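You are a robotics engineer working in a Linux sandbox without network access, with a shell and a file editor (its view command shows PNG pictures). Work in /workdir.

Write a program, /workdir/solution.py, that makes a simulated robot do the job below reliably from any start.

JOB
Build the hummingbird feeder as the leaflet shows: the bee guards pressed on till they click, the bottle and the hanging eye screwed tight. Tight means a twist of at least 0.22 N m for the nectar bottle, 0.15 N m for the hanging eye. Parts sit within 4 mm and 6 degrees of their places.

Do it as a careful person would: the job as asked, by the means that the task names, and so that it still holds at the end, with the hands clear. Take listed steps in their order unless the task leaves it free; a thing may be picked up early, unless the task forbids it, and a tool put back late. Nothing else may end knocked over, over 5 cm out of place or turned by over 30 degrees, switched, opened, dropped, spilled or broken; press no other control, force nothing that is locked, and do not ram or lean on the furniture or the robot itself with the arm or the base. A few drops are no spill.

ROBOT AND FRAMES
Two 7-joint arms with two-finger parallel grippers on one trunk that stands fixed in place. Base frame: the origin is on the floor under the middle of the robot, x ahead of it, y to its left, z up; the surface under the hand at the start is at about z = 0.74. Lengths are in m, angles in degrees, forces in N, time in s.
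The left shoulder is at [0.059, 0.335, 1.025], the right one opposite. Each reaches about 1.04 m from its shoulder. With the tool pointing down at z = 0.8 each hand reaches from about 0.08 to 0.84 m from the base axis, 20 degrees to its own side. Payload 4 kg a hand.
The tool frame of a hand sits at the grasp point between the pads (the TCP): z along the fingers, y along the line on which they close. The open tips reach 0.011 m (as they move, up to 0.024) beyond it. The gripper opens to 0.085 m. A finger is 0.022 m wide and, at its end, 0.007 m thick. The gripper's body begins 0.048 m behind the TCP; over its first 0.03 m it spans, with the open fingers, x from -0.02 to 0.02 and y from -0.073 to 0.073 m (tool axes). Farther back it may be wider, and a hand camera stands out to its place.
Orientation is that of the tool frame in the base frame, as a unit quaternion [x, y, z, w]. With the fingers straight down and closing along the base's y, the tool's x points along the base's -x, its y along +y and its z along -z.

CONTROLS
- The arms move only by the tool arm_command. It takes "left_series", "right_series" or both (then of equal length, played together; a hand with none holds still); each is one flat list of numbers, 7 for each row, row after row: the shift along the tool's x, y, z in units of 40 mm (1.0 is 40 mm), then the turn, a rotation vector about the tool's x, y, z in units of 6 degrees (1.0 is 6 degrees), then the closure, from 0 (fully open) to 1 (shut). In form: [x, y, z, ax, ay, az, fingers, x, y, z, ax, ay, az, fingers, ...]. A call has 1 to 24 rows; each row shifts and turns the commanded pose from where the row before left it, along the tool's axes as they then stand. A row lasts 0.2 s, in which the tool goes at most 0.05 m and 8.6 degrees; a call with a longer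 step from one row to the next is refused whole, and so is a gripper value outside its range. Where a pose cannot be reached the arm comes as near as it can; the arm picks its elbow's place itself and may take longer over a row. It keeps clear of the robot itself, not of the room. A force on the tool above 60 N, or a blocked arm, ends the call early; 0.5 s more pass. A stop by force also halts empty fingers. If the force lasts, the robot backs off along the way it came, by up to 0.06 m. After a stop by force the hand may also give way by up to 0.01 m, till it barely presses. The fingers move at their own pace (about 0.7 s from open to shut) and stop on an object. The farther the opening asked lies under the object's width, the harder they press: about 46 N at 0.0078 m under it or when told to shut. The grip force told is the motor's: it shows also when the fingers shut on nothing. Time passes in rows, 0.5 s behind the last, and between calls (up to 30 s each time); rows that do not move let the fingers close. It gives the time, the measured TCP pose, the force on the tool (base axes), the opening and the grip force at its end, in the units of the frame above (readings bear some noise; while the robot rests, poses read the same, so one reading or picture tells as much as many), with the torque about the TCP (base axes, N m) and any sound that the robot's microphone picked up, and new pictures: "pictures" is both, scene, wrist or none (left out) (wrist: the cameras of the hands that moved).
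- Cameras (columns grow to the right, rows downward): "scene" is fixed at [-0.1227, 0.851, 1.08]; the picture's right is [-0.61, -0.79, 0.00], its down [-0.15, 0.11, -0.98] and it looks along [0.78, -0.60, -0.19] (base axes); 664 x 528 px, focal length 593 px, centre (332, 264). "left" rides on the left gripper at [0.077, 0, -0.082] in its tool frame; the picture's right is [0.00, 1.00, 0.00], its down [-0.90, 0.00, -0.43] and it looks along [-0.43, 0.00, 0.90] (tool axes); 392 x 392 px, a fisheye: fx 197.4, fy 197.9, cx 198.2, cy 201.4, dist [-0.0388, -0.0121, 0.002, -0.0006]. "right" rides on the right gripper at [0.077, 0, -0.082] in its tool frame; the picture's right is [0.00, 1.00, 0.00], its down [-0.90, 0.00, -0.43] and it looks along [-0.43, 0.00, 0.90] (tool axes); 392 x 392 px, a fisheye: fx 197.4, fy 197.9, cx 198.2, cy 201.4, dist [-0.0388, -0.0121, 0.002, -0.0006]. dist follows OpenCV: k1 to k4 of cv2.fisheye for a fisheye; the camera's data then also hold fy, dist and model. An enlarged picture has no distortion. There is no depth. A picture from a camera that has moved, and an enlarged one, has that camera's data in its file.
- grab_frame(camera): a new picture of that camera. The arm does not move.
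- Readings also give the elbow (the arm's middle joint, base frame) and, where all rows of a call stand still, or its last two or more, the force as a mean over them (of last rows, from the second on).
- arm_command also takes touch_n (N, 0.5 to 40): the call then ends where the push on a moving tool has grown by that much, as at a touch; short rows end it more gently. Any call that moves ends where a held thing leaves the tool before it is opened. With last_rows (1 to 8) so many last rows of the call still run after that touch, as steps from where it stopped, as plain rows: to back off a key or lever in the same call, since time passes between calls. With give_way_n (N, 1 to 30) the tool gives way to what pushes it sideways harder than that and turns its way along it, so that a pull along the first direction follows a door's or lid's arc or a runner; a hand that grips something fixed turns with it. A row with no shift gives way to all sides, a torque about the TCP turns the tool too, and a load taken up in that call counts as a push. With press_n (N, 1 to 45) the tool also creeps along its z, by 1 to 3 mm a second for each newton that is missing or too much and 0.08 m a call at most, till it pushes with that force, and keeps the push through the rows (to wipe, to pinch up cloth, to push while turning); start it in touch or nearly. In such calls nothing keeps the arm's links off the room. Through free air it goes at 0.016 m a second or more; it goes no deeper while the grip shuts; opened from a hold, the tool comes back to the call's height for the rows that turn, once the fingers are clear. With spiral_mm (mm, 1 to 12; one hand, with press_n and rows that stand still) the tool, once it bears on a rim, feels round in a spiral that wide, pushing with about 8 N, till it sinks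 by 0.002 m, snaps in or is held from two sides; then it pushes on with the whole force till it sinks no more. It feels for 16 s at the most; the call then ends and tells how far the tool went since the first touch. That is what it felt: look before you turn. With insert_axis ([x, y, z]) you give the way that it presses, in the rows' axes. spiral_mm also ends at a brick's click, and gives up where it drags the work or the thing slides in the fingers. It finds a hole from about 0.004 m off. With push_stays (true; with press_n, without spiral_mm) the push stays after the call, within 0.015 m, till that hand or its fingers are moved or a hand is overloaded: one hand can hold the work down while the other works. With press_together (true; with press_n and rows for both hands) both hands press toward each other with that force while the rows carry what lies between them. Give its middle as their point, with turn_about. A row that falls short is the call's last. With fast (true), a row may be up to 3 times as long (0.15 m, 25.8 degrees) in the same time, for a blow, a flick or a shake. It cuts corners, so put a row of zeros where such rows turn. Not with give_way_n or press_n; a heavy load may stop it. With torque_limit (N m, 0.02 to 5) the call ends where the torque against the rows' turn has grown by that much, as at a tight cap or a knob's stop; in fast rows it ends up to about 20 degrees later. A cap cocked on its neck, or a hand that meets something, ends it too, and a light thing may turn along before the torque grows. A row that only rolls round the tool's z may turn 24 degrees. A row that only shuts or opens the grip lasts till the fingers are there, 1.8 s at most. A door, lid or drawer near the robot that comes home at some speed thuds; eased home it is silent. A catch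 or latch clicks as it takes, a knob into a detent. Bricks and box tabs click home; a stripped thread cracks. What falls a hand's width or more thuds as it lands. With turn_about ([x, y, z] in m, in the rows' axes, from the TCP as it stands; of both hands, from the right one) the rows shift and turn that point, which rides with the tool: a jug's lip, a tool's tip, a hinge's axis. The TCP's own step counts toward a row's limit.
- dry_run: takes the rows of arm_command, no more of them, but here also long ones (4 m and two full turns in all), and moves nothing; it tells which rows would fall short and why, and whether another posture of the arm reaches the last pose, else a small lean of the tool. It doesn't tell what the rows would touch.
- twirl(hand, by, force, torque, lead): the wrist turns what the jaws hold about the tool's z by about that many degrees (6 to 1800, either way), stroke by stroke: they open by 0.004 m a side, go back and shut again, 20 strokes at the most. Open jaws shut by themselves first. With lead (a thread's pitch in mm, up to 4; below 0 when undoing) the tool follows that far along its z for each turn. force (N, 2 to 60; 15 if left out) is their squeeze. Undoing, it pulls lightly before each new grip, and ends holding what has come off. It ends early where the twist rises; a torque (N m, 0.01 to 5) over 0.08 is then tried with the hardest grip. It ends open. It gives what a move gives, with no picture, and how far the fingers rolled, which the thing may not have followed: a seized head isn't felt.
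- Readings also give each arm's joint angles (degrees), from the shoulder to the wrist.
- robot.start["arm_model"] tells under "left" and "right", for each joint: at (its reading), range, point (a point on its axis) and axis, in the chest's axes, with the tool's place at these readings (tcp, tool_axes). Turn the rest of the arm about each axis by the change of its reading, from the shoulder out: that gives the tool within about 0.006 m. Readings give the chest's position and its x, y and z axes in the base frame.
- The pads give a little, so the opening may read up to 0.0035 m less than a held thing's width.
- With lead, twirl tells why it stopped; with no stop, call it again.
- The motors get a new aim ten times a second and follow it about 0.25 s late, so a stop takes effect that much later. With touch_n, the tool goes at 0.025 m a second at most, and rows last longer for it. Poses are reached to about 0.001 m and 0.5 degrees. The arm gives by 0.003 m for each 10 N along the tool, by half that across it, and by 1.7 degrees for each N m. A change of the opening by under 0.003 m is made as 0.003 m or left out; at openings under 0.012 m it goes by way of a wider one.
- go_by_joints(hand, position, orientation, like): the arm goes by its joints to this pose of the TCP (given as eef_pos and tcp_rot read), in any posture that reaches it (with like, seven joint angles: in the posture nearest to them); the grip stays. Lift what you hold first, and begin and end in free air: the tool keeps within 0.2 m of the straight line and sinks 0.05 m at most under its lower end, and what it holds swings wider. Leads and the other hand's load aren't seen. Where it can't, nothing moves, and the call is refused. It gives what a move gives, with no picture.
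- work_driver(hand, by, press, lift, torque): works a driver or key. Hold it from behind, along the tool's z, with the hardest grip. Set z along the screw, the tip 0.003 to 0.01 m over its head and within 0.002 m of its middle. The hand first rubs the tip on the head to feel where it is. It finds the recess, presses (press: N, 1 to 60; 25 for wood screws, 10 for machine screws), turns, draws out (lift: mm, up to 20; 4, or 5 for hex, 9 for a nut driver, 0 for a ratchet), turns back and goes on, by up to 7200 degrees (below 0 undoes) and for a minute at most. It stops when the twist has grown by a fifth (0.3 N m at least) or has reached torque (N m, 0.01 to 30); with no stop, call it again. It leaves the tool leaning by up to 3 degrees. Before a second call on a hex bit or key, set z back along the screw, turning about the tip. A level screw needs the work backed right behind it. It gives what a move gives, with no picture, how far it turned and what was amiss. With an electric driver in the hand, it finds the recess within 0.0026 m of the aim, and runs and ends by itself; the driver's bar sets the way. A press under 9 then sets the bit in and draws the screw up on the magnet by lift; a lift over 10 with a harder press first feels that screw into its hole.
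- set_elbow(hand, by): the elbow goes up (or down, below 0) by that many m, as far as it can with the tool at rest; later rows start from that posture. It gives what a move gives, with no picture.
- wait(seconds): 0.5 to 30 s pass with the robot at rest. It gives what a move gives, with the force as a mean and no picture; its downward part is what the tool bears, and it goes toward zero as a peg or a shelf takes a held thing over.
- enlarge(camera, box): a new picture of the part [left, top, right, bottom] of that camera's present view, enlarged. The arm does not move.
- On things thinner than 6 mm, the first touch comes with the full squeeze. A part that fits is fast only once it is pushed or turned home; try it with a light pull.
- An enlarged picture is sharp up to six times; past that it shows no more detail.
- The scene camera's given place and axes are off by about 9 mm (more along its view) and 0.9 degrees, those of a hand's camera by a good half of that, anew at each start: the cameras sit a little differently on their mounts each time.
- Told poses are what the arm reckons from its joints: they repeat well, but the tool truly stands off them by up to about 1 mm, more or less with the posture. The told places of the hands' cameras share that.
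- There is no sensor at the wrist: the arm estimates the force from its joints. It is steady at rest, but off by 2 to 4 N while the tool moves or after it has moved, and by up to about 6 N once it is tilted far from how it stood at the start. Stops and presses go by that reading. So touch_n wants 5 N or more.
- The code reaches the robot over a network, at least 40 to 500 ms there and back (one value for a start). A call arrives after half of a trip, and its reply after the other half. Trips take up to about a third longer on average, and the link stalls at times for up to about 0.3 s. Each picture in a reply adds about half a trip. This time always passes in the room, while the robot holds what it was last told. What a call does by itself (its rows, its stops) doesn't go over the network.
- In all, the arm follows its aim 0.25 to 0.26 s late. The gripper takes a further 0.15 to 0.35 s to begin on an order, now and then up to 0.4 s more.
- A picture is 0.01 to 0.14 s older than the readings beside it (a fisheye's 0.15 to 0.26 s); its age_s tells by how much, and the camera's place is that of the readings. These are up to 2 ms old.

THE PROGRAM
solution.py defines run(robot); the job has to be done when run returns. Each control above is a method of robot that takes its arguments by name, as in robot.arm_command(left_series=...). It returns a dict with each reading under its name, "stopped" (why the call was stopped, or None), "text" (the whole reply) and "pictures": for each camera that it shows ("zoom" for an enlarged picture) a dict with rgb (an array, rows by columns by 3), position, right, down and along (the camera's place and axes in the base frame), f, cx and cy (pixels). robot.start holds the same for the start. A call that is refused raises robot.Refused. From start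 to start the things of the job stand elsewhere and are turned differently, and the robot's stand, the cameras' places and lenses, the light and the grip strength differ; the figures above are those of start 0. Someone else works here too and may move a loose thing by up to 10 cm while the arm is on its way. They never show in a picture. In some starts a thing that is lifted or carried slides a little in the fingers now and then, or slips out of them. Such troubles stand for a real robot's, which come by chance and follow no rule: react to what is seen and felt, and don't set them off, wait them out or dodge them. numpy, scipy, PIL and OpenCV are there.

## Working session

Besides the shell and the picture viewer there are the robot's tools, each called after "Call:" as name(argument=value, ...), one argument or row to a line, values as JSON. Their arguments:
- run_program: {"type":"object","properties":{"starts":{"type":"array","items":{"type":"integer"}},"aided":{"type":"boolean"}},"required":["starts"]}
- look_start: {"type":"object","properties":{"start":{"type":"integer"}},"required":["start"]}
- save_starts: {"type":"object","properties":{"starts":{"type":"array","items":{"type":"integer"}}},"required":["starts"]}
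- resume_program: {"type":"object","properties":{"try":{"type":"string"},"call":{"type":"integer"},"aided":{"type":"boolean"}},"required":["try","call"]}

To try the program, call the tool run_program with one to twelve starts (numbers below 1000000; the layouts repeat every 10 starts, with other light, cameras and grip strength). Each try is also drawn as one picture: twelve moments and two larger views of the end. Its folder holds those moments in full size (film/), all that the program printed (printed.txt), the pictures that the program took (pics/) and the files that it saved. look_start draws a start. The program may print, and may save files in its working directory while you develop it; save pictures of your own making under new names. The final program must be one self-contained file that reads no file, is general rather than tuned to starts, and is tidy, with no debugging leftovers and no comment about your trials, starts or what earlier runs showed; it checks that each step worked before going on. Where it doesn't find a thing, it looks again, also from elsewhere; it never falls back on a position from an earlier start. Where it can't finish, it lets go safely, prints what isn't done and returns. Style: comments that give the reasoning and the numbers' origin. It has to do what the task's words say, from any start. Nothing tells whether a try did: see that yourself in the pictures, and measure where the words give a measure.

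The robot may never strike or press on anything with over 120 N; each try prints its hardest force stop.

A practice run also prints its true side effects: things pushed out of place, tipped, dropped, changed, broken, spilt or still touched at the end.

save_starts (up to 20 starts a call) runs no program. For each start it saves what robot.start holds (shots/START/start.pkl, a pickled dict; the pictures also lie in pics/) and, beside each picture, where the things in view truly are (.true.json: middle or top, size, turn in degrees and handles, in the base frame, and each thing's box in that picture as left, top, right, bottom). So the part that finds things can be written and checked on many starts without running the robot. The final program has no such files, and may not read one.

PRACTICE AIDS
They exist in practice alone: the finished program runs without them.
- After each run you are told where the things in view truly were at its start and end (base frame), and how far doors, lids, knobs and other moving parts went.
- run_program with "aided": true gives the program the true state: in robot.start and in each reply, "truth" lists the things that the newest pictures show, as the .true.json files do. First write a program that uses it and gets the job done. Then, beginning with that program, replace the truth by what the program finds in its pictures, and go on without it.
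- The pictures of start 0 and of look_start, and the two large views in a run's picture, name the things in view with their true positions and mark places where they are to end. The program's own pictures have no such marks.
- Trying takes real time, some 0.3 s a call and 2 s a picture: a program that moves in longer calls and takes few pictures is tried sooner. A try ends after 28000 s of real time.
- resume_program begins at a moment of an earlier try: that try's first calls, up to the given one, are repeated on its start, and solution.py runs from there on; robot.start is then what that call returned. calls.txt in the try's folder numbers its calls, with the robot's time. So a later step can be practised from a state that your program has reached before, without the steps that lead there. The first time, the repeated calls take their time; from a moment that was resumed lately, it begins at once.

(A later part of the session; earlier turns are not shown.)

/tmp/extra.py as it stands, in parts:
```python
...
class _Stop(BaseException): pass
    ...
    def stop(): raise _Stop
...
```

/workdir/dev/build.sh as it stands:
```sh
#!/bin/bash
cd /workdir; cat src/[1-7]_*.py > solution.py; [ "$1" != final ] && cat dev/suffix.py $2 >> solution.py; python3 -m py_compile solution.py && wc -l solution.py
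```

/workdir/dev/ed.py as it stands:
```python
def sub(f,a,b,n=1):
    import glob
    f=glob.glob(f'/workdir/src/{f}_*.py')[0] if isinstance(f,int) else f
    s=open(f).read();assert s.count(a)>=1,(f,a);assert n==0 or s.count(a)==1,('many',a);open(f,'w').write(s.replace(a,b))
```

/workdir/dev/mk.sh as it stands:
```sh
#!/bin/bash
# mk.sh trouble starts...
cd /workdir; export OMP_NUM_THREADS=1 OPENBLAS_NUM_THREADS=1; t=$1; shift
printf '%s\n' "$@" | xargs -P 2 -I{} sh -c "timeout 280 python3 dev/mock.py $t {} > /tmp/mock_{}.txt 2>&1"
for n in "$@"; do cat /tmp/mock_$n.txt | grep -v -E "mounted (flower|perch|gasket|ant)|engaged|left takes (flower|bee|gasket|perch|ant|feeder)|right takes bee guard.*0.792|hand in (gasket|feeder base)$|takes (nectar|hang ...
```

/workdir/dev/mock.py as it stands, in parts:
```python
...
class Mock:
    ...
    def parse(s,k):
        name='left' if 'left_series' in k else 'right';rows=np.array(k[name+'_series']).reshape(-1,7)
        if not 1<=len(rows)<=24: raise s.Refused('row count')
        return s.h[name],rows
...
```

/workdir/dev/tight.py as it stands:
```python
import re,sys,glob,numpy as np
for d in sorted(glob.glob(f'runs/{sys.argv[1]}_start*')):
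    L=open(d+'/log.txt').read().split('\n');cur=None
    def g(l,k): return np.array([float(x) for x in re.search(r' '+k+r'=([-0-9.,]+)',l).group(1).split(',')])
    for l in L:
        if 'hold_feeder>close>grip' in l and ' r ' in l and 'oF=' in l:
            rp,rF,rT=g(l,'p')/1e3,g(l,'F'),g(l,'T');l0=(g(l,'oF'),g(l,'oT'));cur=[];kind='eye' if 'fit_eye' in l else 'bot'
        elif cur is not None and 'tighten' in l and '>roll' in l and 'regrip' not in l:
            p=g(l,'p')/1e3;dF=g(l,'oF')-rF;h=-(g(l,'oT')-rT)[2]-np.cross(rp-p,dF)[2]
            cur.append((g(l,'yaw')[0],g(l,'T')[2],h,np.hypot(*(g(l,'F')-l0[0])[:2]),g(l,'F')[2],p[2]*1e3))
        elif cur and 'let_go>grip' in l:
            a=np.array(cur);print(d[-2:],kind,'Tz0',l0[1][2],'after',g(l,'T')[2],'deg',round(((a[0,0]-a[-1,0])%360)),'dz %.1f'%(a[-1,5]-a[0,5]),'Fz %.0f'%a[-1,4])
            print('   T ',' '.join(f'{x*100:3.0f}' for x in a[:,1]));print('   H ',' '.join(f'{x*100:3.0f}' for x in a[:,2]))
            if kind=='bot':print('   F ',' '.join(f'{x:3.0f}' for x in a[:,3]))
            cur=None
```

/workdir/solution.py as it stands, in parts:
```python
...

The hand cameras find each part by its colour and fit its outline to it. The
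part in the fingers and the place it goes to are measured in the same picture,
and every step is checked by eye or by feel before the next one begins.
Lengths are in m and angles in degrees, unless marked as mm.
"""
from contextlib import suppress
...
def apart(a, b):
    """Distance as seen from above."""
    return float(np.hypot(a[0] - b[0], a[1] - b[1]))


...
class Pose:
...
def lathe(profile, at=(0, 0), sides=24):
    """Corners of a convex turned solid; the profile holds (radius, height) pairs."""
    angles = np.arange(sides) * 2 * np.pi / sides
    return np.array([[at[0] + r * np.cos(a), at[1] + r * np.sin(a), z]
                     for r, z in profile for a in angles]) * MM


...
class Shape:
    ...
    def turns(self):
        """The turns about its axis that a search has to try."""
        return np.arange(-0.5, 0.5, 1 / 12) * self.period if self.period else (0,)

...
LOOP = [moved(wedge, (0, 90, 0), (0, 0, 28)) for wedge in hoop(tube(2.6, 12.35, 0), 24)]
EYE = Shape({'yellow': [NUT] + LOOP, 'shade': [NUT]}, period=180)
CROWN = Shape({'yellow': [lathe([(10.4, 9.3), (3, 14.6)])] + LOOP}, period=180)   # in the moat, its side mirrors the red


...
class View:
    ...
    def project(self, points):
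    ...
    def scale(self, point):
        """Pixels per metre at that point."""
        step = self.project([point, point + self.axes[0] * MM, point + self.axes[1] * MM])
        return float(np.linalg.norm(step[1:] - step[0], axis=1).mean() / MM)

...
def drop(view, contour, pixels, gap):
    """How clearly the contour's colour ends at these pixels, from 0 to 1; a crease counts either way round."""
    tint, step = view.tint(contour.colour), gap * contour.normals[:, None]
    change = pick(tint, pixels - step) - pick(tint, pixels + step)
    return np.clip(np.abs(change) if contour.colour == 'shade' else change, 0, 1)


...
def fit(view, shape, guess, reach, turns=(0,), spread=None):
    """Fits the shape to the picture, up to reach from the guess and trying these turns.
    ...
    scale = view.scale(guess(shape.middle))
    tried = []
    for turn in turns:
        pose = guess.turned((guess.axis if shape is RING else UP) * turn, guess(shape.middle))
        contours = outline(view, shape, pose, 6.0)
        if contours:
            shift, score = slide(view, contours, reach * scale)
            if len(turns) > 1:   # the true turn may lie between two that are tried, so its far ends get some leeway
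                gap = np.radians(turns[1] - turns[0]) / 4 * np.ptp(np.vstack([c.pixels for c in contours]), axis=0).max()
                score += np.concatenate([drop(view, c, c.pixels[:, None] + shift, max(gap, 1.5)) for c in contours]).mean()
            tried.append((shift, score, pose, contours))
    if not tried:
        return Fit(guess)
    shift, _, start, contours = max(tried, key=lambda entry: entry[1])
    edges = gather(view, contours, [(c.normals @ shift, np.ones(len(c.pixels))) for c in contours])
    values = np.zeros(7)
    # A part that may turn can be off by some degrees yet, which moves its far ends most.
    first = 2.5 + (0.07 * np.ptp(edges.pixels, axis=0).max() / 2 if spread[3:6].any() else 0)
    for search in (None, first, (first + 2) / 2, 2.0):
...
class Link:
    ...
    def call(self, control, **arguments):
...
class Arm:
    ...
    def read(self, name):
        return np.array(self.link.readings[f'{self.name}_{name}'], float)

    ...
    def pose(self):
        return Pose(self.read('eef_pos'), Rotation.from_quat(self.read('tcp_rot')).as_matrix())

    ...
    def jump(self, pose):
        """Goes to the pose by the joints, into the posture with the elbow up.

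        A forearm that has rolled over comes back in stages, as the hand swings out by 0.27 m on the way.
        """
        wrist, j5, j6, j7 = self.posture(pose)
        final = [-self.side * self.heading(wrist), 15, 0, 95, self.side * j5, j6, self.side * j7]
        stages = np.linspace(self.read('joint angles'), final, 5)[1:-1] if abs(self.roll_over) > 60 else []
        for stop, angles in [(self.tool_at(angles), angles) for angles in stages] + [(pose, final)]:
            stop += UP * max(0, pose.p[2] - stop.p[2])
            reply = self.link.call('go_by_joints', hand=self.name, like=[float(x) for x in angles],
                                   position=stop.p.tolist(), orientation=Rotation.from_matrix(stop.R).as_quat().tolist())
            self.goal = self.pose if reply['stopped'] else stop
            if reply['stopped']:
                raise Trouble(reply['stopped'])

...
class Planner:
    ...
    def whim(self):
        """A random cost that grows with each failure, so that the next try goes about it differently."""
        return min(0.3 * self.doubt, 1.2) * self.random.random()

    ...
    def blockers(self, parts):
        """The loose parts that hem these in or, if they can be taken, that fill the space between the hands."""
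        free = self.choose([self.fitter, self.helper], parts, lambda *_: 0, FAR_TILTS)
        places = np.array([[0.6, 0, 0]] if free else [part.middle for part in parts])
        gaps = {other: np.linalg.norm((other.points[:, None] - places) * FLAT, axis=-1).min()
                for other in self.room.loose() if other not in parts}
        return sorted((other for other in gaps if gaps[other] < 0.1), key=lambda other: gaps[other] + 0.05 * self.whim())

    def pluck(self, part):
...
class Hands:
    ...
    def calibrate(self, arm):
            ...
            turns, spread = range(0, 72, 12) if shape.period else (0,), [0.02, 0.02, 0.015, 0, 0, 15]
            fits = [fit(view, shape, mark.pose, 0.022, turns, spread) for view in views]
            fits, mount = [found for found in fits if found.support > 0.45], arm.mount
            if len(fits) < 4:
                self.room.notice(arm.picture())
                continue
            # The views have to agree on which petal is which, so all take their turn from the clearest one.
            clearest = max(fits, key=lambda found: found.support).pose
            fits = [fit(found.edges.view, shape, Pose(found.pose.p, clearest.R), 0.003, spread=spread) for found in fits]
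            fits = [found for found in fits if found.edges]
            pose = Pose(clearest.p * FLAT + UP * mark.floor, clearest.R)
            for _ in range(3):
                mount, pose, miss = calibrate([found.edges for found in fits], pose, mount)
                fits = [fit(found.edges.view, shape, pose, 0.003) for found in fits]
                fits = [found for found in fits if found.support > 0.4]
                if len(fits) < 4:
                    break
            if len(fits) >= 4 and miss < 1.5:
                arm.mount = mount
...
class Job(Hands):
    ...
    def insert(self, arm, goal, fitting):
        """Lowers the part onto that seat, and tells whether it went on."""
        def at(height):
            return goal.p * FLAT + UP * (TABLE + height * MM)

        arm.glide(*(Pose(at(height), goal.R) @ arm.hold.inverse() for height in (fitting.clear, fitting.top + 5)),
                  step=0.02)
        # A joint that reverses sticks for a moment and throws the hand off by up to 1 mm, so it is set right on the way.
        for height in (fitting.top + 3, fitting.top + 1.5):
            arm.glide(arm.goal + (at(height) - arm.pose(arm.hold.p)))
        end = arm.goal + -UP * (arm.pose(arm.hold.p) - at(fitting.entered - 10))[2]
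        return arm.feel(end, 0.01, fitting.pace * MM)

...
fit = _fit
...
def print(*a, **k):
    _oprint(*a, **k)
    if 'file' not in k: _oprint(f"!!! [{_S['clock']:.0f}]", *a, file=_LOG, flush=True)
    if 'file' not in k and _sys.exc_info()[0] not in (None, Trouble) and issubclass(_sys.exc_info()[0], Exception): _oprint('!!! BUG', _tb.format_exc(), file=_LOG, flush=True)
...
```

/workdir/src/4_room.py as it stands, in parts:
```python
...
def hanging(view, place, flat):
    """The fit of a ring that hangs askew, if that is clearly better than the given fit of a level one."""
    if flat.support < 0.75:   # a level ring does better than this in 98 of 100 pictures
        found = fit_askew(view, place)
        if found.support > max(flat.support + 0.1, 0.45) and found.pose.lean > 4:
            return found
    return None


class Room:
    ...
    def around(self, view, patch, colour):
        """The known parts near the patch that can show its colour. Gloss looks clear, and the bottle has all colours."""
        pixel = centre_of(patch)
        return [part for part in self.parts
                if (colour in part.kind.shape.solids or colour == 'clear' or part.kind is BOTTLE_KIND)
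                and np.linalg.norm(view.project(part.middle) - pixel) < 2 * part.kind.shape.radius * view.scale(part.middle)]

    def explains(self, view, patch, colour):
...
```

```bash
cd /workdir/dev; cat > /tmp/e.py <<'E'
from ed import sub
sub(1, '''The hand cameras find each part by its colour and fit its outline to it. The
part in the fingers and the place it goes to are measured in the same picture,
and every step is checked by eye or by feel before the next one begins.
''', '''The hand cameras find each part by its colour and fit its outline to it. The
part in the fingers and the place it goes to are measured from the same spot, so
that the camera's errors cancel, and every step is checked by eye or by feel
before the next one begins. After a failed step it looks again and retries.
''')
sub(2, '''CROWN = Shape({'yellow': [lathe([(10.4, 9.3), (3, 14.6)])] + LOOP}, period=180)   # in the moat, its side mirrors the red
''', '''CROWN = Shape({'yellow': [lathe([(10.4, 9.3), (3, 14.6)])] + LOOP}, period=180)   # in the moat its side mirrors the red
''')
sub(3, '''                gap = np.radians(turns[1] - turns[0]) / 4 * np.ptp(np.vstack([c.pixels for c in contours]), axis=0).max()
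                score += np.concatenate([drop(view, c, c.pixels[:, None] + shift, max(gap, 1.5)) for c in contours]).mean()
''', '''                size = np.ptp(np.vstack([c.pixels for c in contours]), axis=0).max()
                gap = max(np.radians(turns[1] - turns[0]) / 4 * size, 1.5)
                score += np.concatenate([drop(view, c, c.pixels[:, None] + shift, gap) for c in contours]).mean()
''')
sub(4, '''        """The known parts near the patch that can show its colour. Gloss looks clear, and the bottle has all colours."""
''', '''        """The known parts near the patch that can show its colour. Gloss looks clear; the bottle has all colours."""
''')
sub(4, '''                and np.linalg.norm(view.project(part.middle) - pixel) < 2 * part.kind.shape.radius * view.scale(part.middle)]
''', '''                and apart(view.project(part.middle), pixel) < 2 * part.kind.shape.radius * view.scale(part.middle)]
''')
sub(4, '''    if flat.support < 0.75:   # a level ring does better than this in 98 of 100 pictures
''', '''    if flat.support < 0.75:   # with more of its outline in place than this, it lies level
''')
sub(5, '''            reply = self.link.call('go_by_joints', hand=self.name, like=[float(x) for x in angles],
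                                   position=stop.p.tolist(), orientation=Rotation.from_matrix(stop.R).as_quat().tolist())
''', '''            reply = self.link.call('go_by_joints', hand=self.name, position=stop.p.tolist(),
                                   orientation=Rotation.from_matrix(stop.R).as_quat().tolist(),
                                   like=[float(x) for x in angles])
''')
sub(6, '''        return sorted((other for other in gaps if gaps[other] < 0.1), key=lambda other: gaps[other] + 0.05 * self.whim())
''', '''        near = [other for other in gaps if gaps[other] < 0.1]
        return sorted(near, key=lambda other: gaps[other] + 0.05 * self.whim())
''')
sub(7, '''            fits = [fit(found.edges.view, shape, Pose(found.pose.p, clearest.R), 0.003, spread=spread) for found in fits]
''', '''            fits = [fit(found.edges.view, shape, Pose(found.pose.p, clearest.R), 0.003, spread=spread)
                    for found in fits]
''')
sub(7, '''        # A joint that reverses sticks for a moment and throws the hand off by up to 1 mm, so it is set right on the way.
''', '''        # A joint that reverses sticks briefly and throws the hand off by up to 1 mm, so it is set right on the way.
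''')
E
PYTHONPATH=. python3 /tmp/e.py; cd ..; awk 'length>120 {print FILENAME":"FNR": "length}' src/*.py; dev/build.sh final; tail -c 200 src/4_room.py | od -c | tail -3; grep -n -B3 -A1 "^# -----" solution.py | cut -c1-110; cat > /tmp/unused.py <<'E'
import ast,re,collections
src=open('/workdir/solution.py').read(); t=ast.parse(src)
names=collections.Counter(re.findall(r'\w+',re.sub(r'#.*','',src)))
for n in ast.walk(t):
    if isinstance(n,(ast.FunctionDef,ast.ClassDef)) and names[n.name]<2: print('unused',n.name)
    if isinstance(n,ast.Assign):
        for x in ast.walk(n):
            if isinstance(x,ast.Name) and isinstance(x.ctx,ast.Store) and names[x.id]<2: print('unused',x.id,n.lineno)
    if isinstance(n,ast.FunctionDef):
        st={x.id for x in ast.walk(n) if isinstance(x,ast.Name) and isinstance(x.ctx,ast.Store)}|{a.arg for a in n.args.args}
        ld={x.id for x in ast.walk(n) if isinstance(x,ast.Name) and isinstance(x.ctx,ast.Load)}
        for v in st-ld-{'_','self'}: print('local unused',n.name,v)
E
python3 /tmp/unused.py
```

```text
2325 solution.py
0000260   e   l   )  \n                                   r   e   t   u
0000300   r   n       N   o   n   e  \n
0000310
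28-FAILURES = (Trouble, ValueError, ArithmeticError, LookupError, AttributeError, TypeError, cv2.error)
29-
30-
31:# ---------------------------------------------------------------- geometry
32-
--
117-        return azimuth(self.R[:, 0])
118-
119-
120:# ------------------------------------------------------------------ shapes
121-# Sizes in mm, measured on close pictures of the parts. A part's frame has its
--
253-    return np.vstack(clouds) * MM
254-
255-
256:# ------------------------------------------------------------------ vision
257-
--
595-    return values[:6], pose.nudged(values[6:12]), float(np.median(np.abs(miss(values))))
596-
597-
598:# ------------------------------------------------------ parts on the table
599-
--
951-            if self.top[cell] and self.fixed[cell] < TABLE + MM:
952-                return np.array(pixel)
953-        return None
954:# -------------------------------------------------------------------- arms
955-
--
1191-        return self.picture(np.rint([*(pixel - half), *(pixel + half)]))
1192-
1193-
1194:# ---------------------------------------------------------------- planning
1195-
--
1513-        return best if best.cost < np.inf else None
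1514-
1515-
1516:# ---------------------------------------------------------------- handling
1517-
--
1872-    return Pose(np.array([x, y, 1.04]), aim(0, 25))
1873-
1874-
1875:# --------------------------------------------------------------------- job
1876-
unused __matmul__
unused __add__
unused __call__
unused __getitem__
```

```bash
cd /workdir; printf '\n\n' >> src/4_room.py; dev/mk.sh 0 0 6 2>&1 | tail -30; dev/build.sh; mkdir -p bak/src_029 && cp src/*.py bak/src_029/
```

```text
=== start 0
   [77] MOCK left takes nectar bottle w=57.6 shift=0.2 [0.58  0.196 0.769] tilt 45 j7 141
   [91] MOCK left puts nectar bottle [0.565 0.695 0.813] fall -0.0 lean 0
   [144] MOCK COLLISION left table 4.1 [0.534 0.288 0.76 ] ['fit_gasket', 'put_on', 'fetch', 'take', 'pick_up', 'close', 'gauge', 'push']
   [147] MOCK COLLISION left table 1.8 [0.534 0.288 0.763] ['fit_gasket', 'put_on', 'fetch', 'take', 'pick_up', 'close', 'gauge', 'glide']
   [149] MOCK COLLISION left table 2.0 [0.534 0.288 0.763] ['fit_gasket', 'put_on', 'fetch', 'take', 'pick_up', 'close', 'grip']
   [293] MOCK right takes flower w=30.9 shift=0.7 [ 0.66  -0.251  0.747] tilt 28 j7 -48
   [300] MOCK right puts flower [ 0.595 -0.204  0.747] fall -0.0 lean 0
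   [626] MOCK right takes hanging eye w=29.4 shift=0.0 [ 0.636 -0.054  0.747] tilt 57 j7 -1
   [636] MOCK right puts hanging eye [ 0.595 -0.025  0.761] fall 0.0 lean 0
The feeder is built.
=== 0: clock 804 cpu 20 calls 573 pics 144 real 36; mounted 16 clicks 5 tight [np.float64(0.54), np.float64(0.41)]
=== start 6
   [81] MOCK left puts bee guard [0.625 0.335 0.748] fall -0.0 lean 0
   [120] MOCK COLLISION left table 4.0 [0.55  0.268 0.76 ] ['fit_gasket', 'put_on', 'fetch', 'take', 'pick_up', 'close', 'gauge', 'push']
   [123] MOCK COLLISION left table 1.8 [0.55  0.268 0.763] ['fit_gasket', 'put_on', 'fetch', 'take', 'pick_up', 'close', 'gauge', 'glide']
   [125] MOCK COLLISION left table 2.0 [0.55  0.268 0.763] ['fit_gasket', 'put_on', 'fetch', 'take', 'pick_up', 'close', 'grip']
   [244] MOCK right takes flower w=31.2 shift=0.6 [ 0.627 -0.384  0.747] tilt 28 j7 1
   [251] MOCK right puts flower [ 0.655 -0.114  0.747] fall -0.0 lean 0
   [299] MOCK right takes flower w=31.2 shift=0.6 [ 0.933 -0.195  0.747] tilt 36 j7 15
   [306] MOCK right puts flower [ 0.655 -0.115  0.747] fall -0.0 lean 0
   [508] MOCK left puts nectar bottle [0.655 0.395 0.813] fall -0.0 lean 0
   [653] MOCK left takes hanging eye w=29.4 shift=0.0 [ 0.751 -0.073  0.747] tilt 35 j7 48
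   [665] MOCK left puts hanging eye [0.625 0.395 0.747] fall 0.0 lean 105
   [680] MOCK left takes hanging eye w=29.1 shift=0.2 [0.625 0.395 0.747] tilt 57 j7 -14
   [690] MOCK left puts hanging eye [0.625 0.395 0.761] fall -0.0 lean 0
The feeder is built.
=== 6: clock 841 cpu 20 calls 596 pics 149 real 37; mounted 16 clicks 5 tight [np.float64(0.44), np.float64(0.48)]
2431 solution.py
```

Call:
run_program(
  starts=[150,151,152,153,154,155,156,157,158,159],
)

```text
start 150: the program ran to its end; ended at 721 s after 585 calls; force stops 0; side effects: none; picture: runs/029_start150/film.png
truly, at the start (base frame, m): feeder base middle [0.72, 0.257, 0.767], turned 91.0 degrees; perch ring middle [0.74, 0.492, 0.747], turned -136.0 degrees; gasket middle [0.534, 0.274, 0.743], turned 100.0 degrees; feeder flower middle [0.585, 0.01, 0.747], turned 26.0 degrees; feeder flower middle [0.715, -0.046, 0.747], turned 58.0 degrees; feeder flower middle [0.66, -0.252, 0.747], turned 138.0 degrees; feeder flower middle [0.551, -0.096, 0.747], turned 89.0 degrees; feeder flower middle [0.691, -0.178, 0.747], turned -15.0 degrees; ant moat middle [0.706, 0.077, 0.75], turned -106.0 degrees; bee guard middle [0.521, -0.144, 0.747], turned -50.0 degrees; bee guard middle [0.511, 0.224, 0.747], turned 60.0 degrees; bee guard middle [0.817, -0.052, 0.747], turned 140.0 degrees; bee guard middle [0.763, -0.11, 0.747], turned 180.0 degrees; bee guard middle [0.497, 0.055, 0.747], turned -147.0 degrees; nectar bottle middle [0.58, 0.196, 0.769], turned -86.0 degrees; hanging eye middle [0.636, -0.055, 0.748], turned -54.0 degrees
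truly, at the end (base frame, m): feeder base middle [0.708, 0.253, 0.767], turned 30.0 degrees; perch ring middle [0.708, 0.253, 0.755], turned 103.0 degrees; feeder flower middle [0.666, 0.271, 0.777], turned 32.0 degrees; feeder flower middle [0.678, 0.218, 0.777], turned -40.0 degrees; feeder flower middle [0.753, 0.263, 0.777], turned 30.0 degrees; feeder flower middle [0.732, 0.213, 0.777], turned 104.0 degrees; feeder flower middle [0.712, 0.299, 0.777], turned -41.0 degrees; ant moat middle [0.707, 0.253, 0.901], turned -166.0 degrees; bee guard middle [0.731, 0.213, 0.792], turned -109.0 degrees; bee guard middle [0.666, 0.271, 0.792], turned 8.0 degrees; bee guard middle [0.678, 0.219, 0.792], turned 82.0 degrees; bee guard middle [0.713, 0.299, 0.792], turned 136.0 degrees; bee guard middle [0.753, 0.263, 0.792], turned 155.0 degrees; nectar bottle middle [0.708, 0.253, 0.848], turned -35.0 degrees; hanging eye middle [0.708, 0.253, 0.933], turned -13.0 degrees
The feeder is built.

start 151: the program ran to its end; ended at 834 s after 670 calls; force stops 0; side effects: none; picture: runs/029_start151/film.png
truly, at the start (base frame, m): feeder base middle [0.626, 0.237, 0.767], turned -2.0 degrees; perch ring middle [0.687, 0.497, 0.747], turned 41.0 degrees; gasket middle [0.59, 0.118, 0.743], turned -75.0 degrees; feeder flower middle [0.703, 0.107, 0.747], turned -171.0 degrees; feeder flower middle [0.547, -0.004, 0.747], turned -20.0 degrees; feeder flower middle [0.615, -0.274, 0.747], turned 170.0 degrees; feeder flower middle [0.709, -0.27, 0.747], turned -161.0 degrees; feeder flower middle [0.563, -0.123, 0.747], turned 166.0 degrees; ant moat middle [0.703, -0.202, 0.75], turned -178.0 degrees; bee guard middle [0.641, -0.226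, 0.747], turned -74.0 degrees; bee guard middle [0.723, -0.077, 0.747], turned 175.0 degrees; bee guard middle [0.813, 0.177, 0.747], turned -59.0 degrees; bee guard middle [0.716, -0.139, 0.747], turned 88.0 degrees; bee guard middle [0.761, -0.083, 0.747], turned -113.0 degrees; nectar bottle middle [0.843, 0.014, 0.769], turned -118.0 degrees; hanging eye middle [0.611, 0.003, 0.748], turned 84.0 degrees
truly, at the end (base frame, m): feeder base middle [0.636, 0.237, 0.767], turned -65.0 degrees; perch ring middle [0.636, 0.236, 0.755], turned -64.0 degrees; gasket middle [0.635, 0.237, 0.773], turned -159.0 degrees; feeder flower middle [0.642, 0.191, 0.777], turned 152.0 degrees; feeder flower middle [0.657, 0.277, 0.777], turned -137.0 degrees; feeder flower middle [0.681, 0.229, 0.777], turned 80.0 degrees; feeder flower middle [0.594, 0.216, 0.777], turned -66.0 degrees; feeder flower middle [0.604, 0.27, 0.777], turned 151.0 degrees; ant moat middle [0.635, 0.237, 0.901], turned 158.0 degrees; bee guard middle [0.604, 0.27, 0.792], turned -127.0 degrees; bee guard middle [0.681, 0.228, 0.792], turned 91.0 degrees; bee guard middle [0.641, 0.191, 0.792], turned -142.0 degrees; bee guard middle [0.594, 0.217, 0.792], turned 42.0 degrees; bee guard middle [0.658, 0.277, 0.792], turned 163.0 degrees; nectar bottle middle [0.636, 0.237, 0.848], turned -13.0 degrees; hanging eye middle [0.636, 0.237, 0.933], turned -157.0 degrees
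The feeder is built.

start 152: the program ran to its end; ended at 808 s after 610 calls; force stops 0; side effects: none; picture: runs/029_start152/film.png
truly, at the start (base frame, m): feeder base middle [0.749, 0.257, 0.767], turned 78.0 degrees; perch ring middle [0.663, 0.594, 0.747], turned -72.0 degrees; gasket middle [0.531, 0.283, 0.743], turned 111.0 degrees; feeder flower middle [0.618, -0.018, 0.747], turned -31.0 degrees; feeder flower middle [0.668, 0.135, 0.747], turned -19.0 degrees; feeder flower middle [0.54, -0.031, 0.747], turned -40.0 degrees; feeder flower middle [0.892, 0.005, 0.747], turned -42.0 degrees; feeder flower middle [0.672, -0.077, 0.747], turned 163.0 degrees; ant moat middle [0.73, -0.224, 0.75], turned -21.0 degrees; bee guard middle [0.503, 0.147, 0.747], turned 48.0 degrees; bee guard middle [0.541, 0.144, 0.747], turned -100.0 degrees; bee guard middle [0.726, -0.067, 0.747], turned -117.0 degrees; bee guard middle [0.792, 0.054, 0.747], turned 92.0 degrees; bee guard middle [0.583, -0.212, 0.747], turned -7.0 degrees; nectar bottle middle [0.607, 0.267, 0.769], turned -86.0 degrees; hanging eye middle [0.637, -0.259, 0.748], turned 25.0 degrees
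truly, at the end (base frame, m): feeder base middle [0.714, 0.257, 0.767], turned 13.0 degrees; perch ring middle [0.715, 0.257, 0.755], turned -131.0 degrees; gasket middle [0.714, 0.258, 0.773], turned 131.0 degrees; feeder flower middle [0.732, 0.3, 0.777], turned -58.0 degrees; feeder flower middle [0.675, 0.233, 0.777], turned 87.0 degrees; feeder flower middle [0.679, 0.287, 0.777], turned -58.0 degrees; feeder flower middle [0.76, 0.254, 0.777], turned -58.0 degrees; feeder flower middle [0.726, 0.213, 0.777], turned 158.0 degrees; ant moat middle [0.714, 0.257, 0.901], turned -55.0 degrees; bee guard middle [0.675, 0.234, 0.792], turned -19.0 degrees; bee guard middle [0.725, 0.213, 0.792], turned 178.0 degrees; bee guard middle [0.76, 0.254, 0.792], turned -179.0 degrees; bee guard middle [0.679, 0.287, 0.792], turned 14.0 degrees; bee guard middle [0.732, 0.3, 0.792], turned -39.0 degrees; nectar bottle middle [0.714, 0.257, 0.848], turned 32.0 degrees; hanging eye middle [0.714, 0.258, 0.933], turned -25.0 degrees
The feeder is built.

start 153: the program ran to its end; ended at 1044 s after 662 calls; force stops 0; side effects: none; picture: runs/029_start153/film.png
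truly, at the start (base frame, m): feeder base middle [0.748, 0.214, 0.767], turned 87.0 degrees; perch ring middle [0.608, 0.479, 0.747], turned 81.0 degrees; gasket middle [0.595, 0.206, 0.743], turned 160.0 degrees; feeder flower middle [0.562, 0.268, 0.747], turned -116.0 degrees; feeder flower middle [0.739, -0.105, 0.747], turned 84.0 degrees; feeder flower middle [0.635, 0.1, 0.747], turned 102.0 degrees; feeder flower middle [0.518, -0.289, 0.747], turned -133.0 degrees; feeder flower middle [0.795, -0.204, 0.747], turned -172.0 degrees; ant moat middle [0.562, 0.09, 0.75], turned -48.0 degrees; bee guard middle [0.476, 0.326, 0.747], turned -58.0 degrees; bee guard middle [0.529, -0.105, 0.747], turned 63.0 degrees; bee guard middle [0.729, -0.156, 0.747], turned 90.0 degrees; bee guard middle [0.604, -0.186, 0.747], turned 173.0 degrees; bee guard middle [0.6, -0.254, 0.747], turned 95.0 degrees; nectar bottle middle [0.769, 0.032, 0.769], turned 71.0 degrees; hanging eye middle [0.672, -0.126, 0.748], turned 82.0 degrees
truly, at the end (base frame, m): feeder base middle [0.705, 0.223, 0.767], turned 24.0 degrees; perch ring middle [0.704, 0.224, 0.755], turned -119.0 degrees; gasket middle [0.705, 0.223, 0.773], turned 12.0 degrees; feeder flower middle [0.75, 0.228, 0.777], turned -120.0 degrees; feeder flower middle [0.723, 0.181, 0.777], turned 24.0 degrees; feeder flower middle [0.714, 0.268, 0.777], turned 96.0 degrees; feeder flower middle [0.665, 0.246, 0.777], turned -120.0 degrees; feeder flower middle [0.67, 0.192, 0.777], turned 26.0 degrees; ant moat middle [0.704, 0.223, 0.901], turned -99.0 degrees; bee guard middle [0.67, 0.192, 0.792], turned -115.0 degrees; bee guard middle [0.75, 0.227, 0.792], turned -2.0 degrees; bee guard middle [0.665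, 0.246, 0.792], turned 39.0 degrees; bee guard middle [0.723, 0.181, 0.792], turned 122.0 degrees; bee guard middle [0.714, 0.268, 0.792], turned 74.0 degrees; nectar bottle middle [0.705, 0.223, 0.848], turned 108.0 degrees; hanging eye middle [0.705, 0.223, 0.933], turned 160.0 degrees
The feeder is built.

start 154: the program ran to its end; ended at 768 s after 617 calls; force stops 0; side effects: none; picture: runs/029_start154/film.png
truly, at the start (base frame, m): feeder base middle [0.756, 0.242, 0.767], turned 43.0 degrees; perch ring middle [0.704, 0.548, 0.747], turned -25.0 degrees; gasket middle [0.503, 0.443, 0.743], turned 20.0 degrees; feeder flower middle [0.518, -0.117, 0.747], turned -110.0 degrees; feeder flower middle [0.535, 0.248, 0.747], turned -134.0 degrees; feeder flower middle [0.746, 0.083, 0.747], turned -112.0 degrees; feeder flower middle [0.609, 0.059, 0.747], turned 142.0 degrees; feeder flower middle [0.689, 0.009, 0.747], turned 64.0 degrees; ant moat middle [0.652, -0.075, 0.75], turned -63.0 degrees; bee guard middle [0.596, 0.227, 0.747], turned 136.0 degrees; bee guard middle [0.688, 0.078, 0.747], turned 162.0 degrees; bee guard middle [0.719, -0.069, 0.747], turned 5.0 degrees; bee guard middle [0.865, -0.049, 0.747], turned -87.0 degrees; bee guard middle [0.787, -0.055, 0.747], turned 29.0 degrees; nectar bottle middle [0.484, 0.154, 0.769], turned 6.0 degrees; hanging eye middle [0.545, 0.025, 0.748], turned 69.0 degrees
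truly, at the end (base frame, m): feeder base middle [0.707, 0.237, 0.767], turned -26.0 degrees; perch ring middle [0.708, 0.236, 0.755], turned -99.0 degrees; gasket middle [0.707, 0.237, 0.773], turned 28.0 degrees; feeder flower middle [0.662, 0.243, 0.777], turned -97.0 degrees; feeder flower middle [0.747, 0.259, 0.777], turned 119.0 degrees; feeder flower middle [0.74, 0.205, 0.777], turned -97.0 degrees; feeder flower middle [0.687, 0.195, 0.777], turned 45.0 degrees; feeder flower middle [0.699, 0.282, 0.777], turned 46.0 degrees; ant moat middle [0.707, 0.237, 0.901], turned -107.0 degrees; bee guard middle [0.74, 0.205, 0.792], turned 122.0 degrees; bee guard middle [0.748, 0.258, 0.792], turned 118.0 degrees; bee guard middle [0.699, 0.282, 0.792], turned -40.0 degrees; bee guard middle [0.687, 0.196, 0.792], turned -133.0 degrees; bee guard middle [0.662, 0.243, 0.792], turned -1.0 degrees; nectar bottle middle [0.707, 0.237, 0.848], turned -125.0 degrees; hanging eye middle [0.707, 0.237, 0.933], turned 78.0 degrees
The feeder is built.

start 155: the program ran to its end; ended at 901 s after 647 calls; force stops 0; side effects: none; picture: runs/029_start155/film.png
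truly, at the start (base frame, m): feeder base middle [0.686, 0.282, 0.767], turned -66.0 degrees; perch ring middle [0.702, 0.534, 0.747], turned -28.0 degrees; gasket middle [0.533, 0.35, 0.743], turned -172.0 degrees; feeder flower middle [0.537, 0.187, 0.747], turned -174.0 degrees; feeder flower middle [0.505, 0.28, 0.747], turned 6.0 degrees; feeder flower middle [0.569, -0.253, 0.747], turned -72.0 degrees; feeder flower middle [0.684, -0.283, 0.747], turned -26.0 degrees; feeder flower middle [0.574, 0.073, 0.747], turned -89.0 degrees; ant moat middle [0.543, -0.153, 0.75], turned 108.0 degrees; bee guard middle [0.798, 0.122, 0.747], turned 131.0 degrees; bee guard middle [0.601, -0.093, 0.747], turned 39.0 degrees; bee guard middle [0.674, -0.015, 0.747], turned 41.0 degrees; bee guard middle [0.725, -0.126, 0.747], turned 147.0 degrees; bee guard middle [0.508, -0.299, 0.747], turned -51.0 degrees; nectar bottle middle [0.693, 0.093, 0.769], turned -33.0 degrees; hanging eye middle [0.831, -0.112, 0.748], turned 10.0 degrees
truly, at the end (base frame, m): feeder base middle [0.696, 0.279, 0.767], turned -115.0 degrees; perch ring middle [0.696, 0.278, 0.755], turned -44.0 degrees; gasket middle [0.695, 0.279, 0.773], turned 135.0 degrees; feeder flower middle [0.654, 0.298, 0.777], turned 173.0 degrees; feeder flower middle [0.741, 0.287, 0.777], turned 27.0 degrees; feeder flower middle [0.701, 0.324, 0.777], turned -116.0 degrees; feeder flower middle [0.664, 0.245, 0.777], turned 28.0 degrees; feeder flower middle [0.718, 0.239, 0.777], turned -116.0 degrees; ant moat middle [0.696, 0.279, 0.901], turned 105.0 degrees; bee guard middle [0.664, 0.245, 0.792], turned 109.0 degrees; bee guard middle [0.741, 0.287, 0.792], turned -22.0 degrees; bee guard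 middle [0.718, 0.238, 0.792], turned -20.0 degrees; bee guard middle [0.702, 0.324, 0.792], turned 130.0 degrees; bee guard middle [0.654, 0.298, 0.792], turned -39.0 degrees; nectar bottle middle [0.696, 0.279, 0.848], turned 62.0 degrees; hanging eye middle [0.696, 0.279, 0.933], turned -74.0 degrees
The feeder is built.

start 156: the program ran to its end; ended at 998 s after 631 calls; force stops 0; side effects: none; picture: runs/029_start156/film.png
truly, at the start (base frame, m): feeder base middle [0.672, 0.134, 0.767], turned 6.0 degrees; perch ring middle [0.702, 0.499, 0.747], turned 91.0 degrees; gasket middle [0.546, 0.281, 0.743], turned 102.0 degrees; feeder flower middle [0.532, -0.21, 0.747], turned 173.0 degrees; feeder flower middle [0.627, -0.385, 0.747], turned -6.0 degrees; feeder flower middle [0.769, -0.172, 0.747], turned -109.0 degrees; feeder flower middle [0.553, -0.312, 0.747], turned 106.0 degrees; feeder flower middle [0.933, -0.194, 0.747], turned -164.0 degrees; ant moat middle [0.537, 0.053, 0.75], turned -64.0 degrees; bee guard middle [0.705, -0.228, 0.747], turned -26.0 degrees; bee guard middle [0.561, -0.136, 0.747], turned -78.0 degrees; bee guard middle [0.693, 0.021, 0.747], turned -164.0 degrees; bee guard middle [0.657, -0.014, 0.747], turned -151.0 degrees; bee guard middle [0.658, -0.233, 0.747], turned 136.0 degrees; nectar bottle middle [0.528, -0.04, 0.769], turned -174.0 degrees; hanging eye middle [0.751, -0.073, 0.748], turned 42.0 degrees
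truly, at the end (base frame, m): feeder base middle [0.687, 0.132, 0.767], turned -60.0 degrees; perch ring middle [0.687, 0.131, 0.755], turned -59.0 degrees; gasket middle [0.687, 0.132, 0.773], turned -85.0 degrees; feeder flower middle [0.653, 0.162, 0.777], turned 155.0 degrees; feeder flower middle [0.733, 0.127, 0.777], turned 11.0 degrees; feeder flower middle [0.705, 0.174, 0.777], turned 156.0 degrees; feeder flower middle [0.696, 0.087, 0.777], turned 83.0 degrees; feeder flower middle [0.647, 0.109, 0.777], turned -132.0 degrees; ant moat middle [0.687, 0.132, 0.901], turned -114.0 degrees; bee guard middle [0.647, 0.109, 0.792], turned -66.0 degrees; bee guard middle [0.706, 0.174, 0.792], turned -153.0 degrees; bee guard middle [0.697, 0.087, 0.792], turned 110.0 degrees; bee guard middle [0.733, 0.127, 0.792], turned 132.0 degrees; bee guard middle [0.653, 0.163, 0.792], turned 73.0 degrees; nectar bottle middle [0.687, 0.132, 0.848], turned 10.0 degrees; hanging eye middle [0.687, 0.132, 0.933], turned 136.0 degrees
The feeder is built.

start 157: the program ran to its end; ended at 967 s after 692 calls; force stops 0; side effects: none; picture: runs/029_start157/film.png
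truly, at the start (base frame, m): feeder base middle [0.749, 0.142, 0.767], turned 24.0 degrees; perch ring middle [0.686, 0.417, 0.747], turned -15.0 degrees; gasket middle [0.57, 0.148, 0.743], turned -119.0 degrees; feeder flower middle [0.602, 0.064, 0.747], turned 132.0 degrees; feeder flower middle [0.53, 0.071, 0.747], turned 110.0 degrees; feeder flower middle [0.823, 0.0, 0.747], turned -113.0 degrees; feeder flower middle [0.65, -0.276, 0.747], turned -7.0 degrees; feeder flower middle [0.591, -0.18, 0.747], turned -65.0 degrees; ant moat middle [0.659, -0.1, 0.75], turned 74.0 degrees; bee guard middle [0.595, 0.245, 0.747], turned -83.0 degrees; bee guard middle [0.581, -0.033, 0.747], turned 135.0 degrees; bee guard middle [0.546, -0.077, 0.747], turned -171.0 degrees; bee guard middle [0.72, -0.078, 0.747], turned 132.0 degrees; bee guard middle [0.656, -0.201, 0.747], turned -143.0 degrees; nectar bottle middle [0.764, -0.29, 0.769], turned 107.0 degrees; hanging eye middle [0.718, -0.001, 0.748], turned 26.0 degrees
truly, at the end (base frame, m): feeder base middle [0.686, 0.15, 0.767], turned -49.0 degrees; perch ring middle [0.687, 0.151, 0.755], turned -47.0 degrees; gasket middle [0.685, 0.15, 0.773], turned -140.0 degrees; feeder flower middle [0.703, 0.108, 0.777], turned 95.0 degrees; feeder flower middle [0.646, 0.174, 0.777], turned 95.0 degrees; feeder flower middle [0.731, 0.154, 0.777], turned 95.0 degrees; feeder flower middle [0.651, 0.12, 0.777], turned 23.0 degrees; feeder flower middle [0.696, 0.195, 0.777], turned -121.0 degrees; ant moat middle [0.686, 0.151, 0.901], turned 5.0 degrees; bee guard middle [0.703, 0.108, 0.792], turned -149.0 degrees; bee guard middle [0.732, 0.154, 0.792], turned 67.0 degrees; bee guard middle [0.696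, 0.195, 0.792], turned 150.0 degrees; bee guard middle [0.646, 0.174, 0.792], turned 38.0 degrees; bee guard middle [0.651, 0.12, 0.792], turned 165.0 degrees; nectar bottle middle [0.686, 0.15, 0.848], turned 171.0 degrees; hanging eye middle [0.686, 0.15, 0.933], turned -57.0 degrees
hanging eye: stopped in row 2 (left hand): the held thing left the tool; the commanded pose is now the measured one
The feeder is built.

start 158: the program ran to its end; ended at 1012 s after 782 calls; force stops 0; side effects: none; picture: runs/029_start158/film.png
truly, at the start (base frame, m): feeder base middle [0.714, 0.18, 0.767], turned -113.0 degrees; perch ring middle [0.716, 0.415, 0.747], turned -4.0 degrees; gasket middle [0.554, 0.389, 0.743], turned 96.0 degrees; feeder flower middle [0.762, -0.166, 0.747], turned 100.0 degrees; feeder flower middle [0.568, 0.052, 0.747], turned 164.0 degrees; feeder flower middle [0.541, 0.12, 0.747], turned 1.0 degrees; feeder flower middle [0.875, -0.25, 0.747], turned -42.0 degrees; feeder flower middle [0.653, -0.414, 0.747], turned -107.0 degrees; ant moat middle [0.583, -0.166, 0.75], turned 41.0 degrees; bee guard middle [0.717, -0.246, 0.747], turned -147.0 degrees; bee guard middle [0.637, -0.262, 0.747], turned 65.0 degrees; bee guard middle [0.814, -0.325, 0.747], turned 173.0 degrees; bee guard middle [0.505, -0.211, 0.747], turned 68.0 degrees; bee guard middle [0.559, -0.297, 0.747], turned 92.0 degrees; nectar bottle middle [0.751, -0.004, 0.769], turned -42.0 degrees; hanging eye middle [0.689, -0.167, 0.748], turned -79.0 degrees
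truly, at the end (base frame, m): feeder base middle [0.691, 0.176, 0.767], turned 178.0 degrees; perch ring middle [0.69, 0.176, 0.755], turned -109.0 degrees; feeder flower middle [0.735, 0.189, 0.777], turned 106.0 degrees; feeder flower middle [0.663, 0.139, 0.777], turned 107.0 degrees; feeder flower middle [0.692, 0.222, 0.777], turned -110.0 degrees; feeder flower middle [0.648, 0.191, 0.777], turned -38.0 degrees; feeder flower middle [0.717, 0.138, 0.777], turned 180.0 degrees; ant moat middle [0.691, 0.177, 0.901], turned 29.0 degrees; bee guard middle [0.648, 0.192, 0.792], turned 168.0 degrees; bee guard middle [0.693, 0.222, 0.792], turned 9.0 degrees; bee guard middle [0.663, 0.14, 0.792], turned 126.0 degrees; bee guard middle [0.717, 0.138, 0.792], turned 42.0 degrees; bee guard middle [0.736, 0.189, 0.792], turned 82.0 degrees; nectar bottle middle [0.691, 0.176, 0.848], turned -49.0 degrees; hanging eye middle [0.691, 0.176, 0.933], turned -107.0 degrees
flower: stopped in row 6 (left hand): the held thing left the tool; the commanded pose is now the measured one
flower: stopped in row 21 (right hand): the held thing left the tool; the commanded pose is now the measured one
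flower: stopped in row 8 (right hand): the held thing left the tool; the commanded pose is now the measured one
bee guard: stopped in row 8 (right hand): the held thing left the tool; the commanded pose is now the measured one
The feeder is built.

start 159: the program ran to its end; ended at 840 s after 616 calls; force stops 0; side effects: none; picture: runs/029_start159/film.png
truly, at the start (base frame, m): feeder base middle [0.69, 0.2, 0.767], turned -90.0 degrees; perch ring middle [0.743, 0.448, 0.747], turned 51.0 degrees; gasket middle [0.53, 0.447, 0.743], turned -104.0 degrees; feeder flower middle [0.522, 0.115, 0.747], turned -104.0 degrees; feeder flower middle [0.57, -0.306, 0.747], turned 89.0 degrees; feeder flower middle [0.848, -0.001, 0.747], turned -114.0 degrees; feeder flower middle [0.693, -0.205, 0.747], turned -10.0 degrees; feeder flower middle [0.566, -0.074, 0.747], turned 84.0 degrees; ant moat middle [0.528, 0.202, 0.75], turned 23.0 degrees; bee guard middle [0.663, -0.094, 0.747], turned 50.0 degrees; bee guard middle [0.826, 0.151, 0.747], turned -96.0 degrees; bee guard middle [0.589, 0.047, 0.747], turned 92.0 degrees; bee guard middle [0.566, 0.087, 0.747], turned -174.0 degrees; bee guard middle [0.576, 0.002, 0.747], turned -103.0 degrees; nectar bottle middle [0.726, 0.041, 0.769], turned 20.0 degrees; hanging eye middle [0.506, -0.038, 0.748], turned 137.0 degrees
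truly, at the end (base frame, m): feeder base middle [0.707, 0.188, 0.767], turned -164.0 degrees; perch ring middle [0.705, 0.187, 0.755], turned -19.0 degrees; gasket middle [0.707, 0.188, 0.773], turned -64.0 degrees; feeder flower middle [0.691, 0.144, 0.777], turned -163.0 degrees; feeder flower middle [0.743, 0.16, 0.777], turned 124.0 degrees; feeder flower middle [0.661, 0.189, 0.777], turned -92.0 degrees; feeder flower middle [0.745, 0.213, 0.777], turned -93.0 degrees; feeder flower middle [0.694, 0.231, 0.777], turned 52.0 degrees; ant moat middle [0.707, 0.188, 0.901], turned -28.0 degrees; bee guard middle [0.691, 0.144, 0.792], turned -61.0 degrees; bee guard middle [0.661, 0.189, 0.792], turned 175.0 degrees; bee guard middle [0.743, 0.159, 0.792], turned -19.0 degrees; bee guard middle [0.695, 0.232, 0.792], turned 104.0 degrees; bee guard middle [0.745, 0.213, 0.792], turned -166.0 degrees; nectar bottle middle [0.707, 0.188, 0.848], turned -41.0 degrees; hanging eye middle [0.707, 0.187, 0.933], turned 154.0 degrees
gasket: the fingers missed the gasket
The feeder is built.
```

```bash
cd /workdir; export OMP_NUM_THREADS=1 OPENBLAS_NUM_THREADS=1; python3 dev/tight.py 029; for s in 150 151 152 153 154 155 156 157 158 159; do f=runs/029_start$s/log.txt; echo "$s snaps=$(grep -c 'snap' $f) bugs=$(grep -c BUG $f) supp=$(grep -c suppressed $f) $(grep -m1 PARTS $f | cut -c1-12) mounts=$(grep -c MOUNT $f) heard: $(grep -o "heard[^']*" $f | grep -v snap | cut -c1-50 | sort | uniq -c | tr '\n' ';')"; done; grep -h -m1 PARTS runs/029_start156/log.txt | cut -c1-400
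```

```text
50 bot Tz0 0.02 after -0.19 deg 6 dz 0.0 Fz 3
   T   14  21  32  47  47  50  16  -3
   H   -1  13  40  40  49  54  18  22
   F    1   2   4   6   7   6   7   4
50 eye Tz0 0.09 after -0.02 deg 16 dz 0.1 Fz 4
   T   19  22  19  29  25  20  32  31  30  25  28  24  27  33  32  30  30  39  35  34  42  41  40  49  36  45  45  15 -10
   H    8  -4   5  27  17   6  21  25  20  17  34  12   8  15  16  13  18  19  17  12  26  25  15  36  25  32  34  11 -24
51 bot Tz0 -0.09 after 0.04 deg 8 dz 0.7 Fz 4
   T   29  26  33  41  42  47  52  53  17  13
   H   -1  -2   1   8   1   1  19  13  11  40
   F    2   5   4   4   6   7   7   7   6   5
51 eye Tz0 0.07 after -0.03 deg 33 dz -0.5 Fz 3
   T   11  18  18  13  21  25  19  24  31  29  22  28  33  32  28  39  36  39  37  42  39  39  44  48  48  34  40  43  39  38  39  40  44  38  51  47  41  42  36  45  46  49  48  44  48  57  51  61  60  56  56  66  58  61  25   3
   H  -26  11   0 -22  -4   9   5   8  16  22  30  41  51  34  24  47  10  30  17  24  27  10  36  19  32  -4  20  37  25   9   8   7  22  -0  18  19  -5   7  14  29  15  16  29  22  27  29  10  43  25  15  13  48  27  47   8   6
52 bot Tz0 -0.03 after 0.05 deg 13 dz 0.4 Fz 7
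   T   24  34  41  42  50  48  48  54   8
   H   11   6  11  13  19  21  25  18  23
   F    2   4   4   6   7   5   7   7   5
52 eye Tz0 0.05 after -0.04 deg 17 dz 0.0 Fz 7
   T   22  19  23  24  23  25  23  29  33  32  41  26  35  34  33  34  35  34  37  38  41  36  37  44  44  43  16 -13
   H    2  10  15  10  26  22  19  25  16  21  23  14  25  24  21  26  23  28  29  27  34  31  35  32  31  28  13  -9
53 bot Tz0 -0.13 after 0.09 deg 10 dz 0.4 Fz 4
   T    6  27  44  43  57   4
   H   14  14  20  14  20  33
   F    3   6   7   8   8   8
53 eye Tz0 0.12 after -0.05 deg 15 dz 0.0 Fz 6
   T   22  19   6  17  29  34  36  30  22  23  28  39  32  42  34  40  44  38  41  41  42  50   3
   H   12  20  15  25  24  29  33  29  30  25  16  37  34  32  28  33  38  40  55  34  37  28  20
54 bot Tz0 -0.01 after -0.14 deg 15 dz 0.7 Fz 8
   T   21  28  36  43  43  34  44  54  11
   H   30  60  83  81  70  78  81  78  82
   F    0   2   4   4   4   4   5   7   6
54 eye Tz0 0.14 after -0.04 deg 22 dz -0.4 Fz 4
   T   30  24  16  16  20  26  21  18  25  25  34  18  34  34  36  20  35  31  36  42  30  32  30  46  33  26  31  40  50  48   5
   H   -1   6   2   8  18  36  21   5  46  36  33   2  45  10  47   0  46  14  47  49   7  12   7  44  13   1  11  33  55  56   5
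55 bot Tz0 0.1 after 0.21 deg 355 dz 0.0 Fz 4
   T   42  55  53  65  61  69  82  21  26  17  13
   H   14  15  22  24  25  30  28  10  -2   8 -12
   F    2   4   5   5   7   6   7   5   2   1   4
55 eye Tz0 -0.01 after 0.27 deg 0 dz 0.2 Fz 4
   T   23  31  29  22  35  36  44  49  45  21  20  15  20
   H   23  30  33  25  30  30  30  40  38  12  -7  -5  -9
56 bot Tz0 -0.14 after -0.1 deg 14 dz 0.7 Fz 4
   T   12  36  38  38  57  52  54  -6
   H   -7 -10  -8   3  20  36  16  -1
   F    1   3   5   6   6   7   7   6
56 eye Tz0 0.02 after -0.13 deg 19 dz 0.0 Fz 5
   T   25  22  25  17   3  12  21  22  36  31  26  33  33  32  38  38  40  37  45  45  47  48  41  39   6
   H    6   7  12  14  17   9  26  11  19  13  17  32  21  20  26  27  27  28  27  37  24  26  28  39  11
57 bot Tz0 -0.06 after -0.03 deg 18 dz 0.7 Fz 4
   T    6  27  34  36  31  47  47  58  45   5
   H  -23   2 -23 -16 -22   7   7  -8 -26   0
   F    2   4   4   5   4   4   6   7   9   8
57 eye Tz0 0.06 after 0.0 deg 29 dz -0.2 Fz 4
   T   15  18  29  30  28  36  20  29  39  27  32  21  29  41  40  34  29  23  38  17  20  44  41  37  35  48  50  40  46  37  47  35  47  41  34  34  51  42  49  49  41  55  44  45  52  38  55  47  54  38  64  62  22  -5
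   H    6  -3  13  -7 -13   5 -19   4   6   7  17 -20   1  13  21  26  -7 -12   4 -19 -12  16   8  12  -7  21  36  10  32   2  43  -2  37   6  -3  -4  42   2   9  11   1  48   3   4  11   1  30  18  34  -1  50  42   9 -24
58 bot Tz0 0.12 after -0.02 deg 12 dz 0.1 Fz 4
   T   39  40  42  43  38  54  51  67  12
   H   -0  12  13  21  30  32  30  40  43
   F    1   3   3   4   4   5   6   6   7
58 eye Tz0 -0.05 after -0.07 deg 15 dz 0.0 Fz 3
   T   14  10   9  17  34  20  35  27  20  15  27  33  35  44  45  28  40  44  44  43   7
   H   -1   1   5  12  22  -7  27   5  -3   3  36   7   9  33  37   6  28  44  44  44  -3
59 bot Tz0 -0.09 after 0.0 deg 21 dz 1.6 Fz 3
   T   12  41  26  19  28  42  42  42  44  13
   H   -9   1   8   2   5  15  15   8  10  55
   F    4   5   6   8   9   9  10  11  11  10
59 eye Tz0 -0.05 after -0.1 deg 23 dz 0.2 Fz 2
   T   11   9   9   6  11  13  10   2  15  24  27  22  35  25  28  29  29  37  28  44  36  46  38  40  43  32  51  46  12
   H   25  10  21   8  31  26  38  24  45  43  50  38  47  49  53  60  62  70  54  55  54  62  52  52  49  47  52  52  39
150 snaps=5 bugs=0 supp=0    PARTS 16  mounts=2 heard: 
151 snaps=5 bugs=0 supp=0    PARTS 16  mounts=2 heard: 
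152 snaps=5 bugs=0 supp=0    PARTS 16  mounts=2 heard: 
153 snaps=5 bugs=0 supp=0    PARTS 16  mounts=2 heard: 
154 snaps=5 bugs=0 supp=0    PARTS 16  mounts=2 heard: 
155 snaps=5 bugs=0 supp=0    PARTS 16  mounts=2 heard: 
156 snaps=5 bugs=0 supp=0    PARTS 16  mounts=2 heard: 
157 snaps=5 bugs=0 supp=0    PARTS 16  mounts=2 heard: 
158 snaps=5 bugs=0 supp=0    PARTS 16  mounts=2 heard: 
159 snaps=5 bugs=0 supp=0    PARTS 16  mounts=2 heard: 
   PARTS 16 rin(704,499) gas(547,281) bot(527,-41/90) eye(753,-73/105) gua(694,21) gua(658,-14) gua(562,-136) flo(934,-195) flo(770,-173) moa(540,54) gua(706,-227) flo(534,-209) gua(660,-232) flo(628,-384) flo(554,-310)
```

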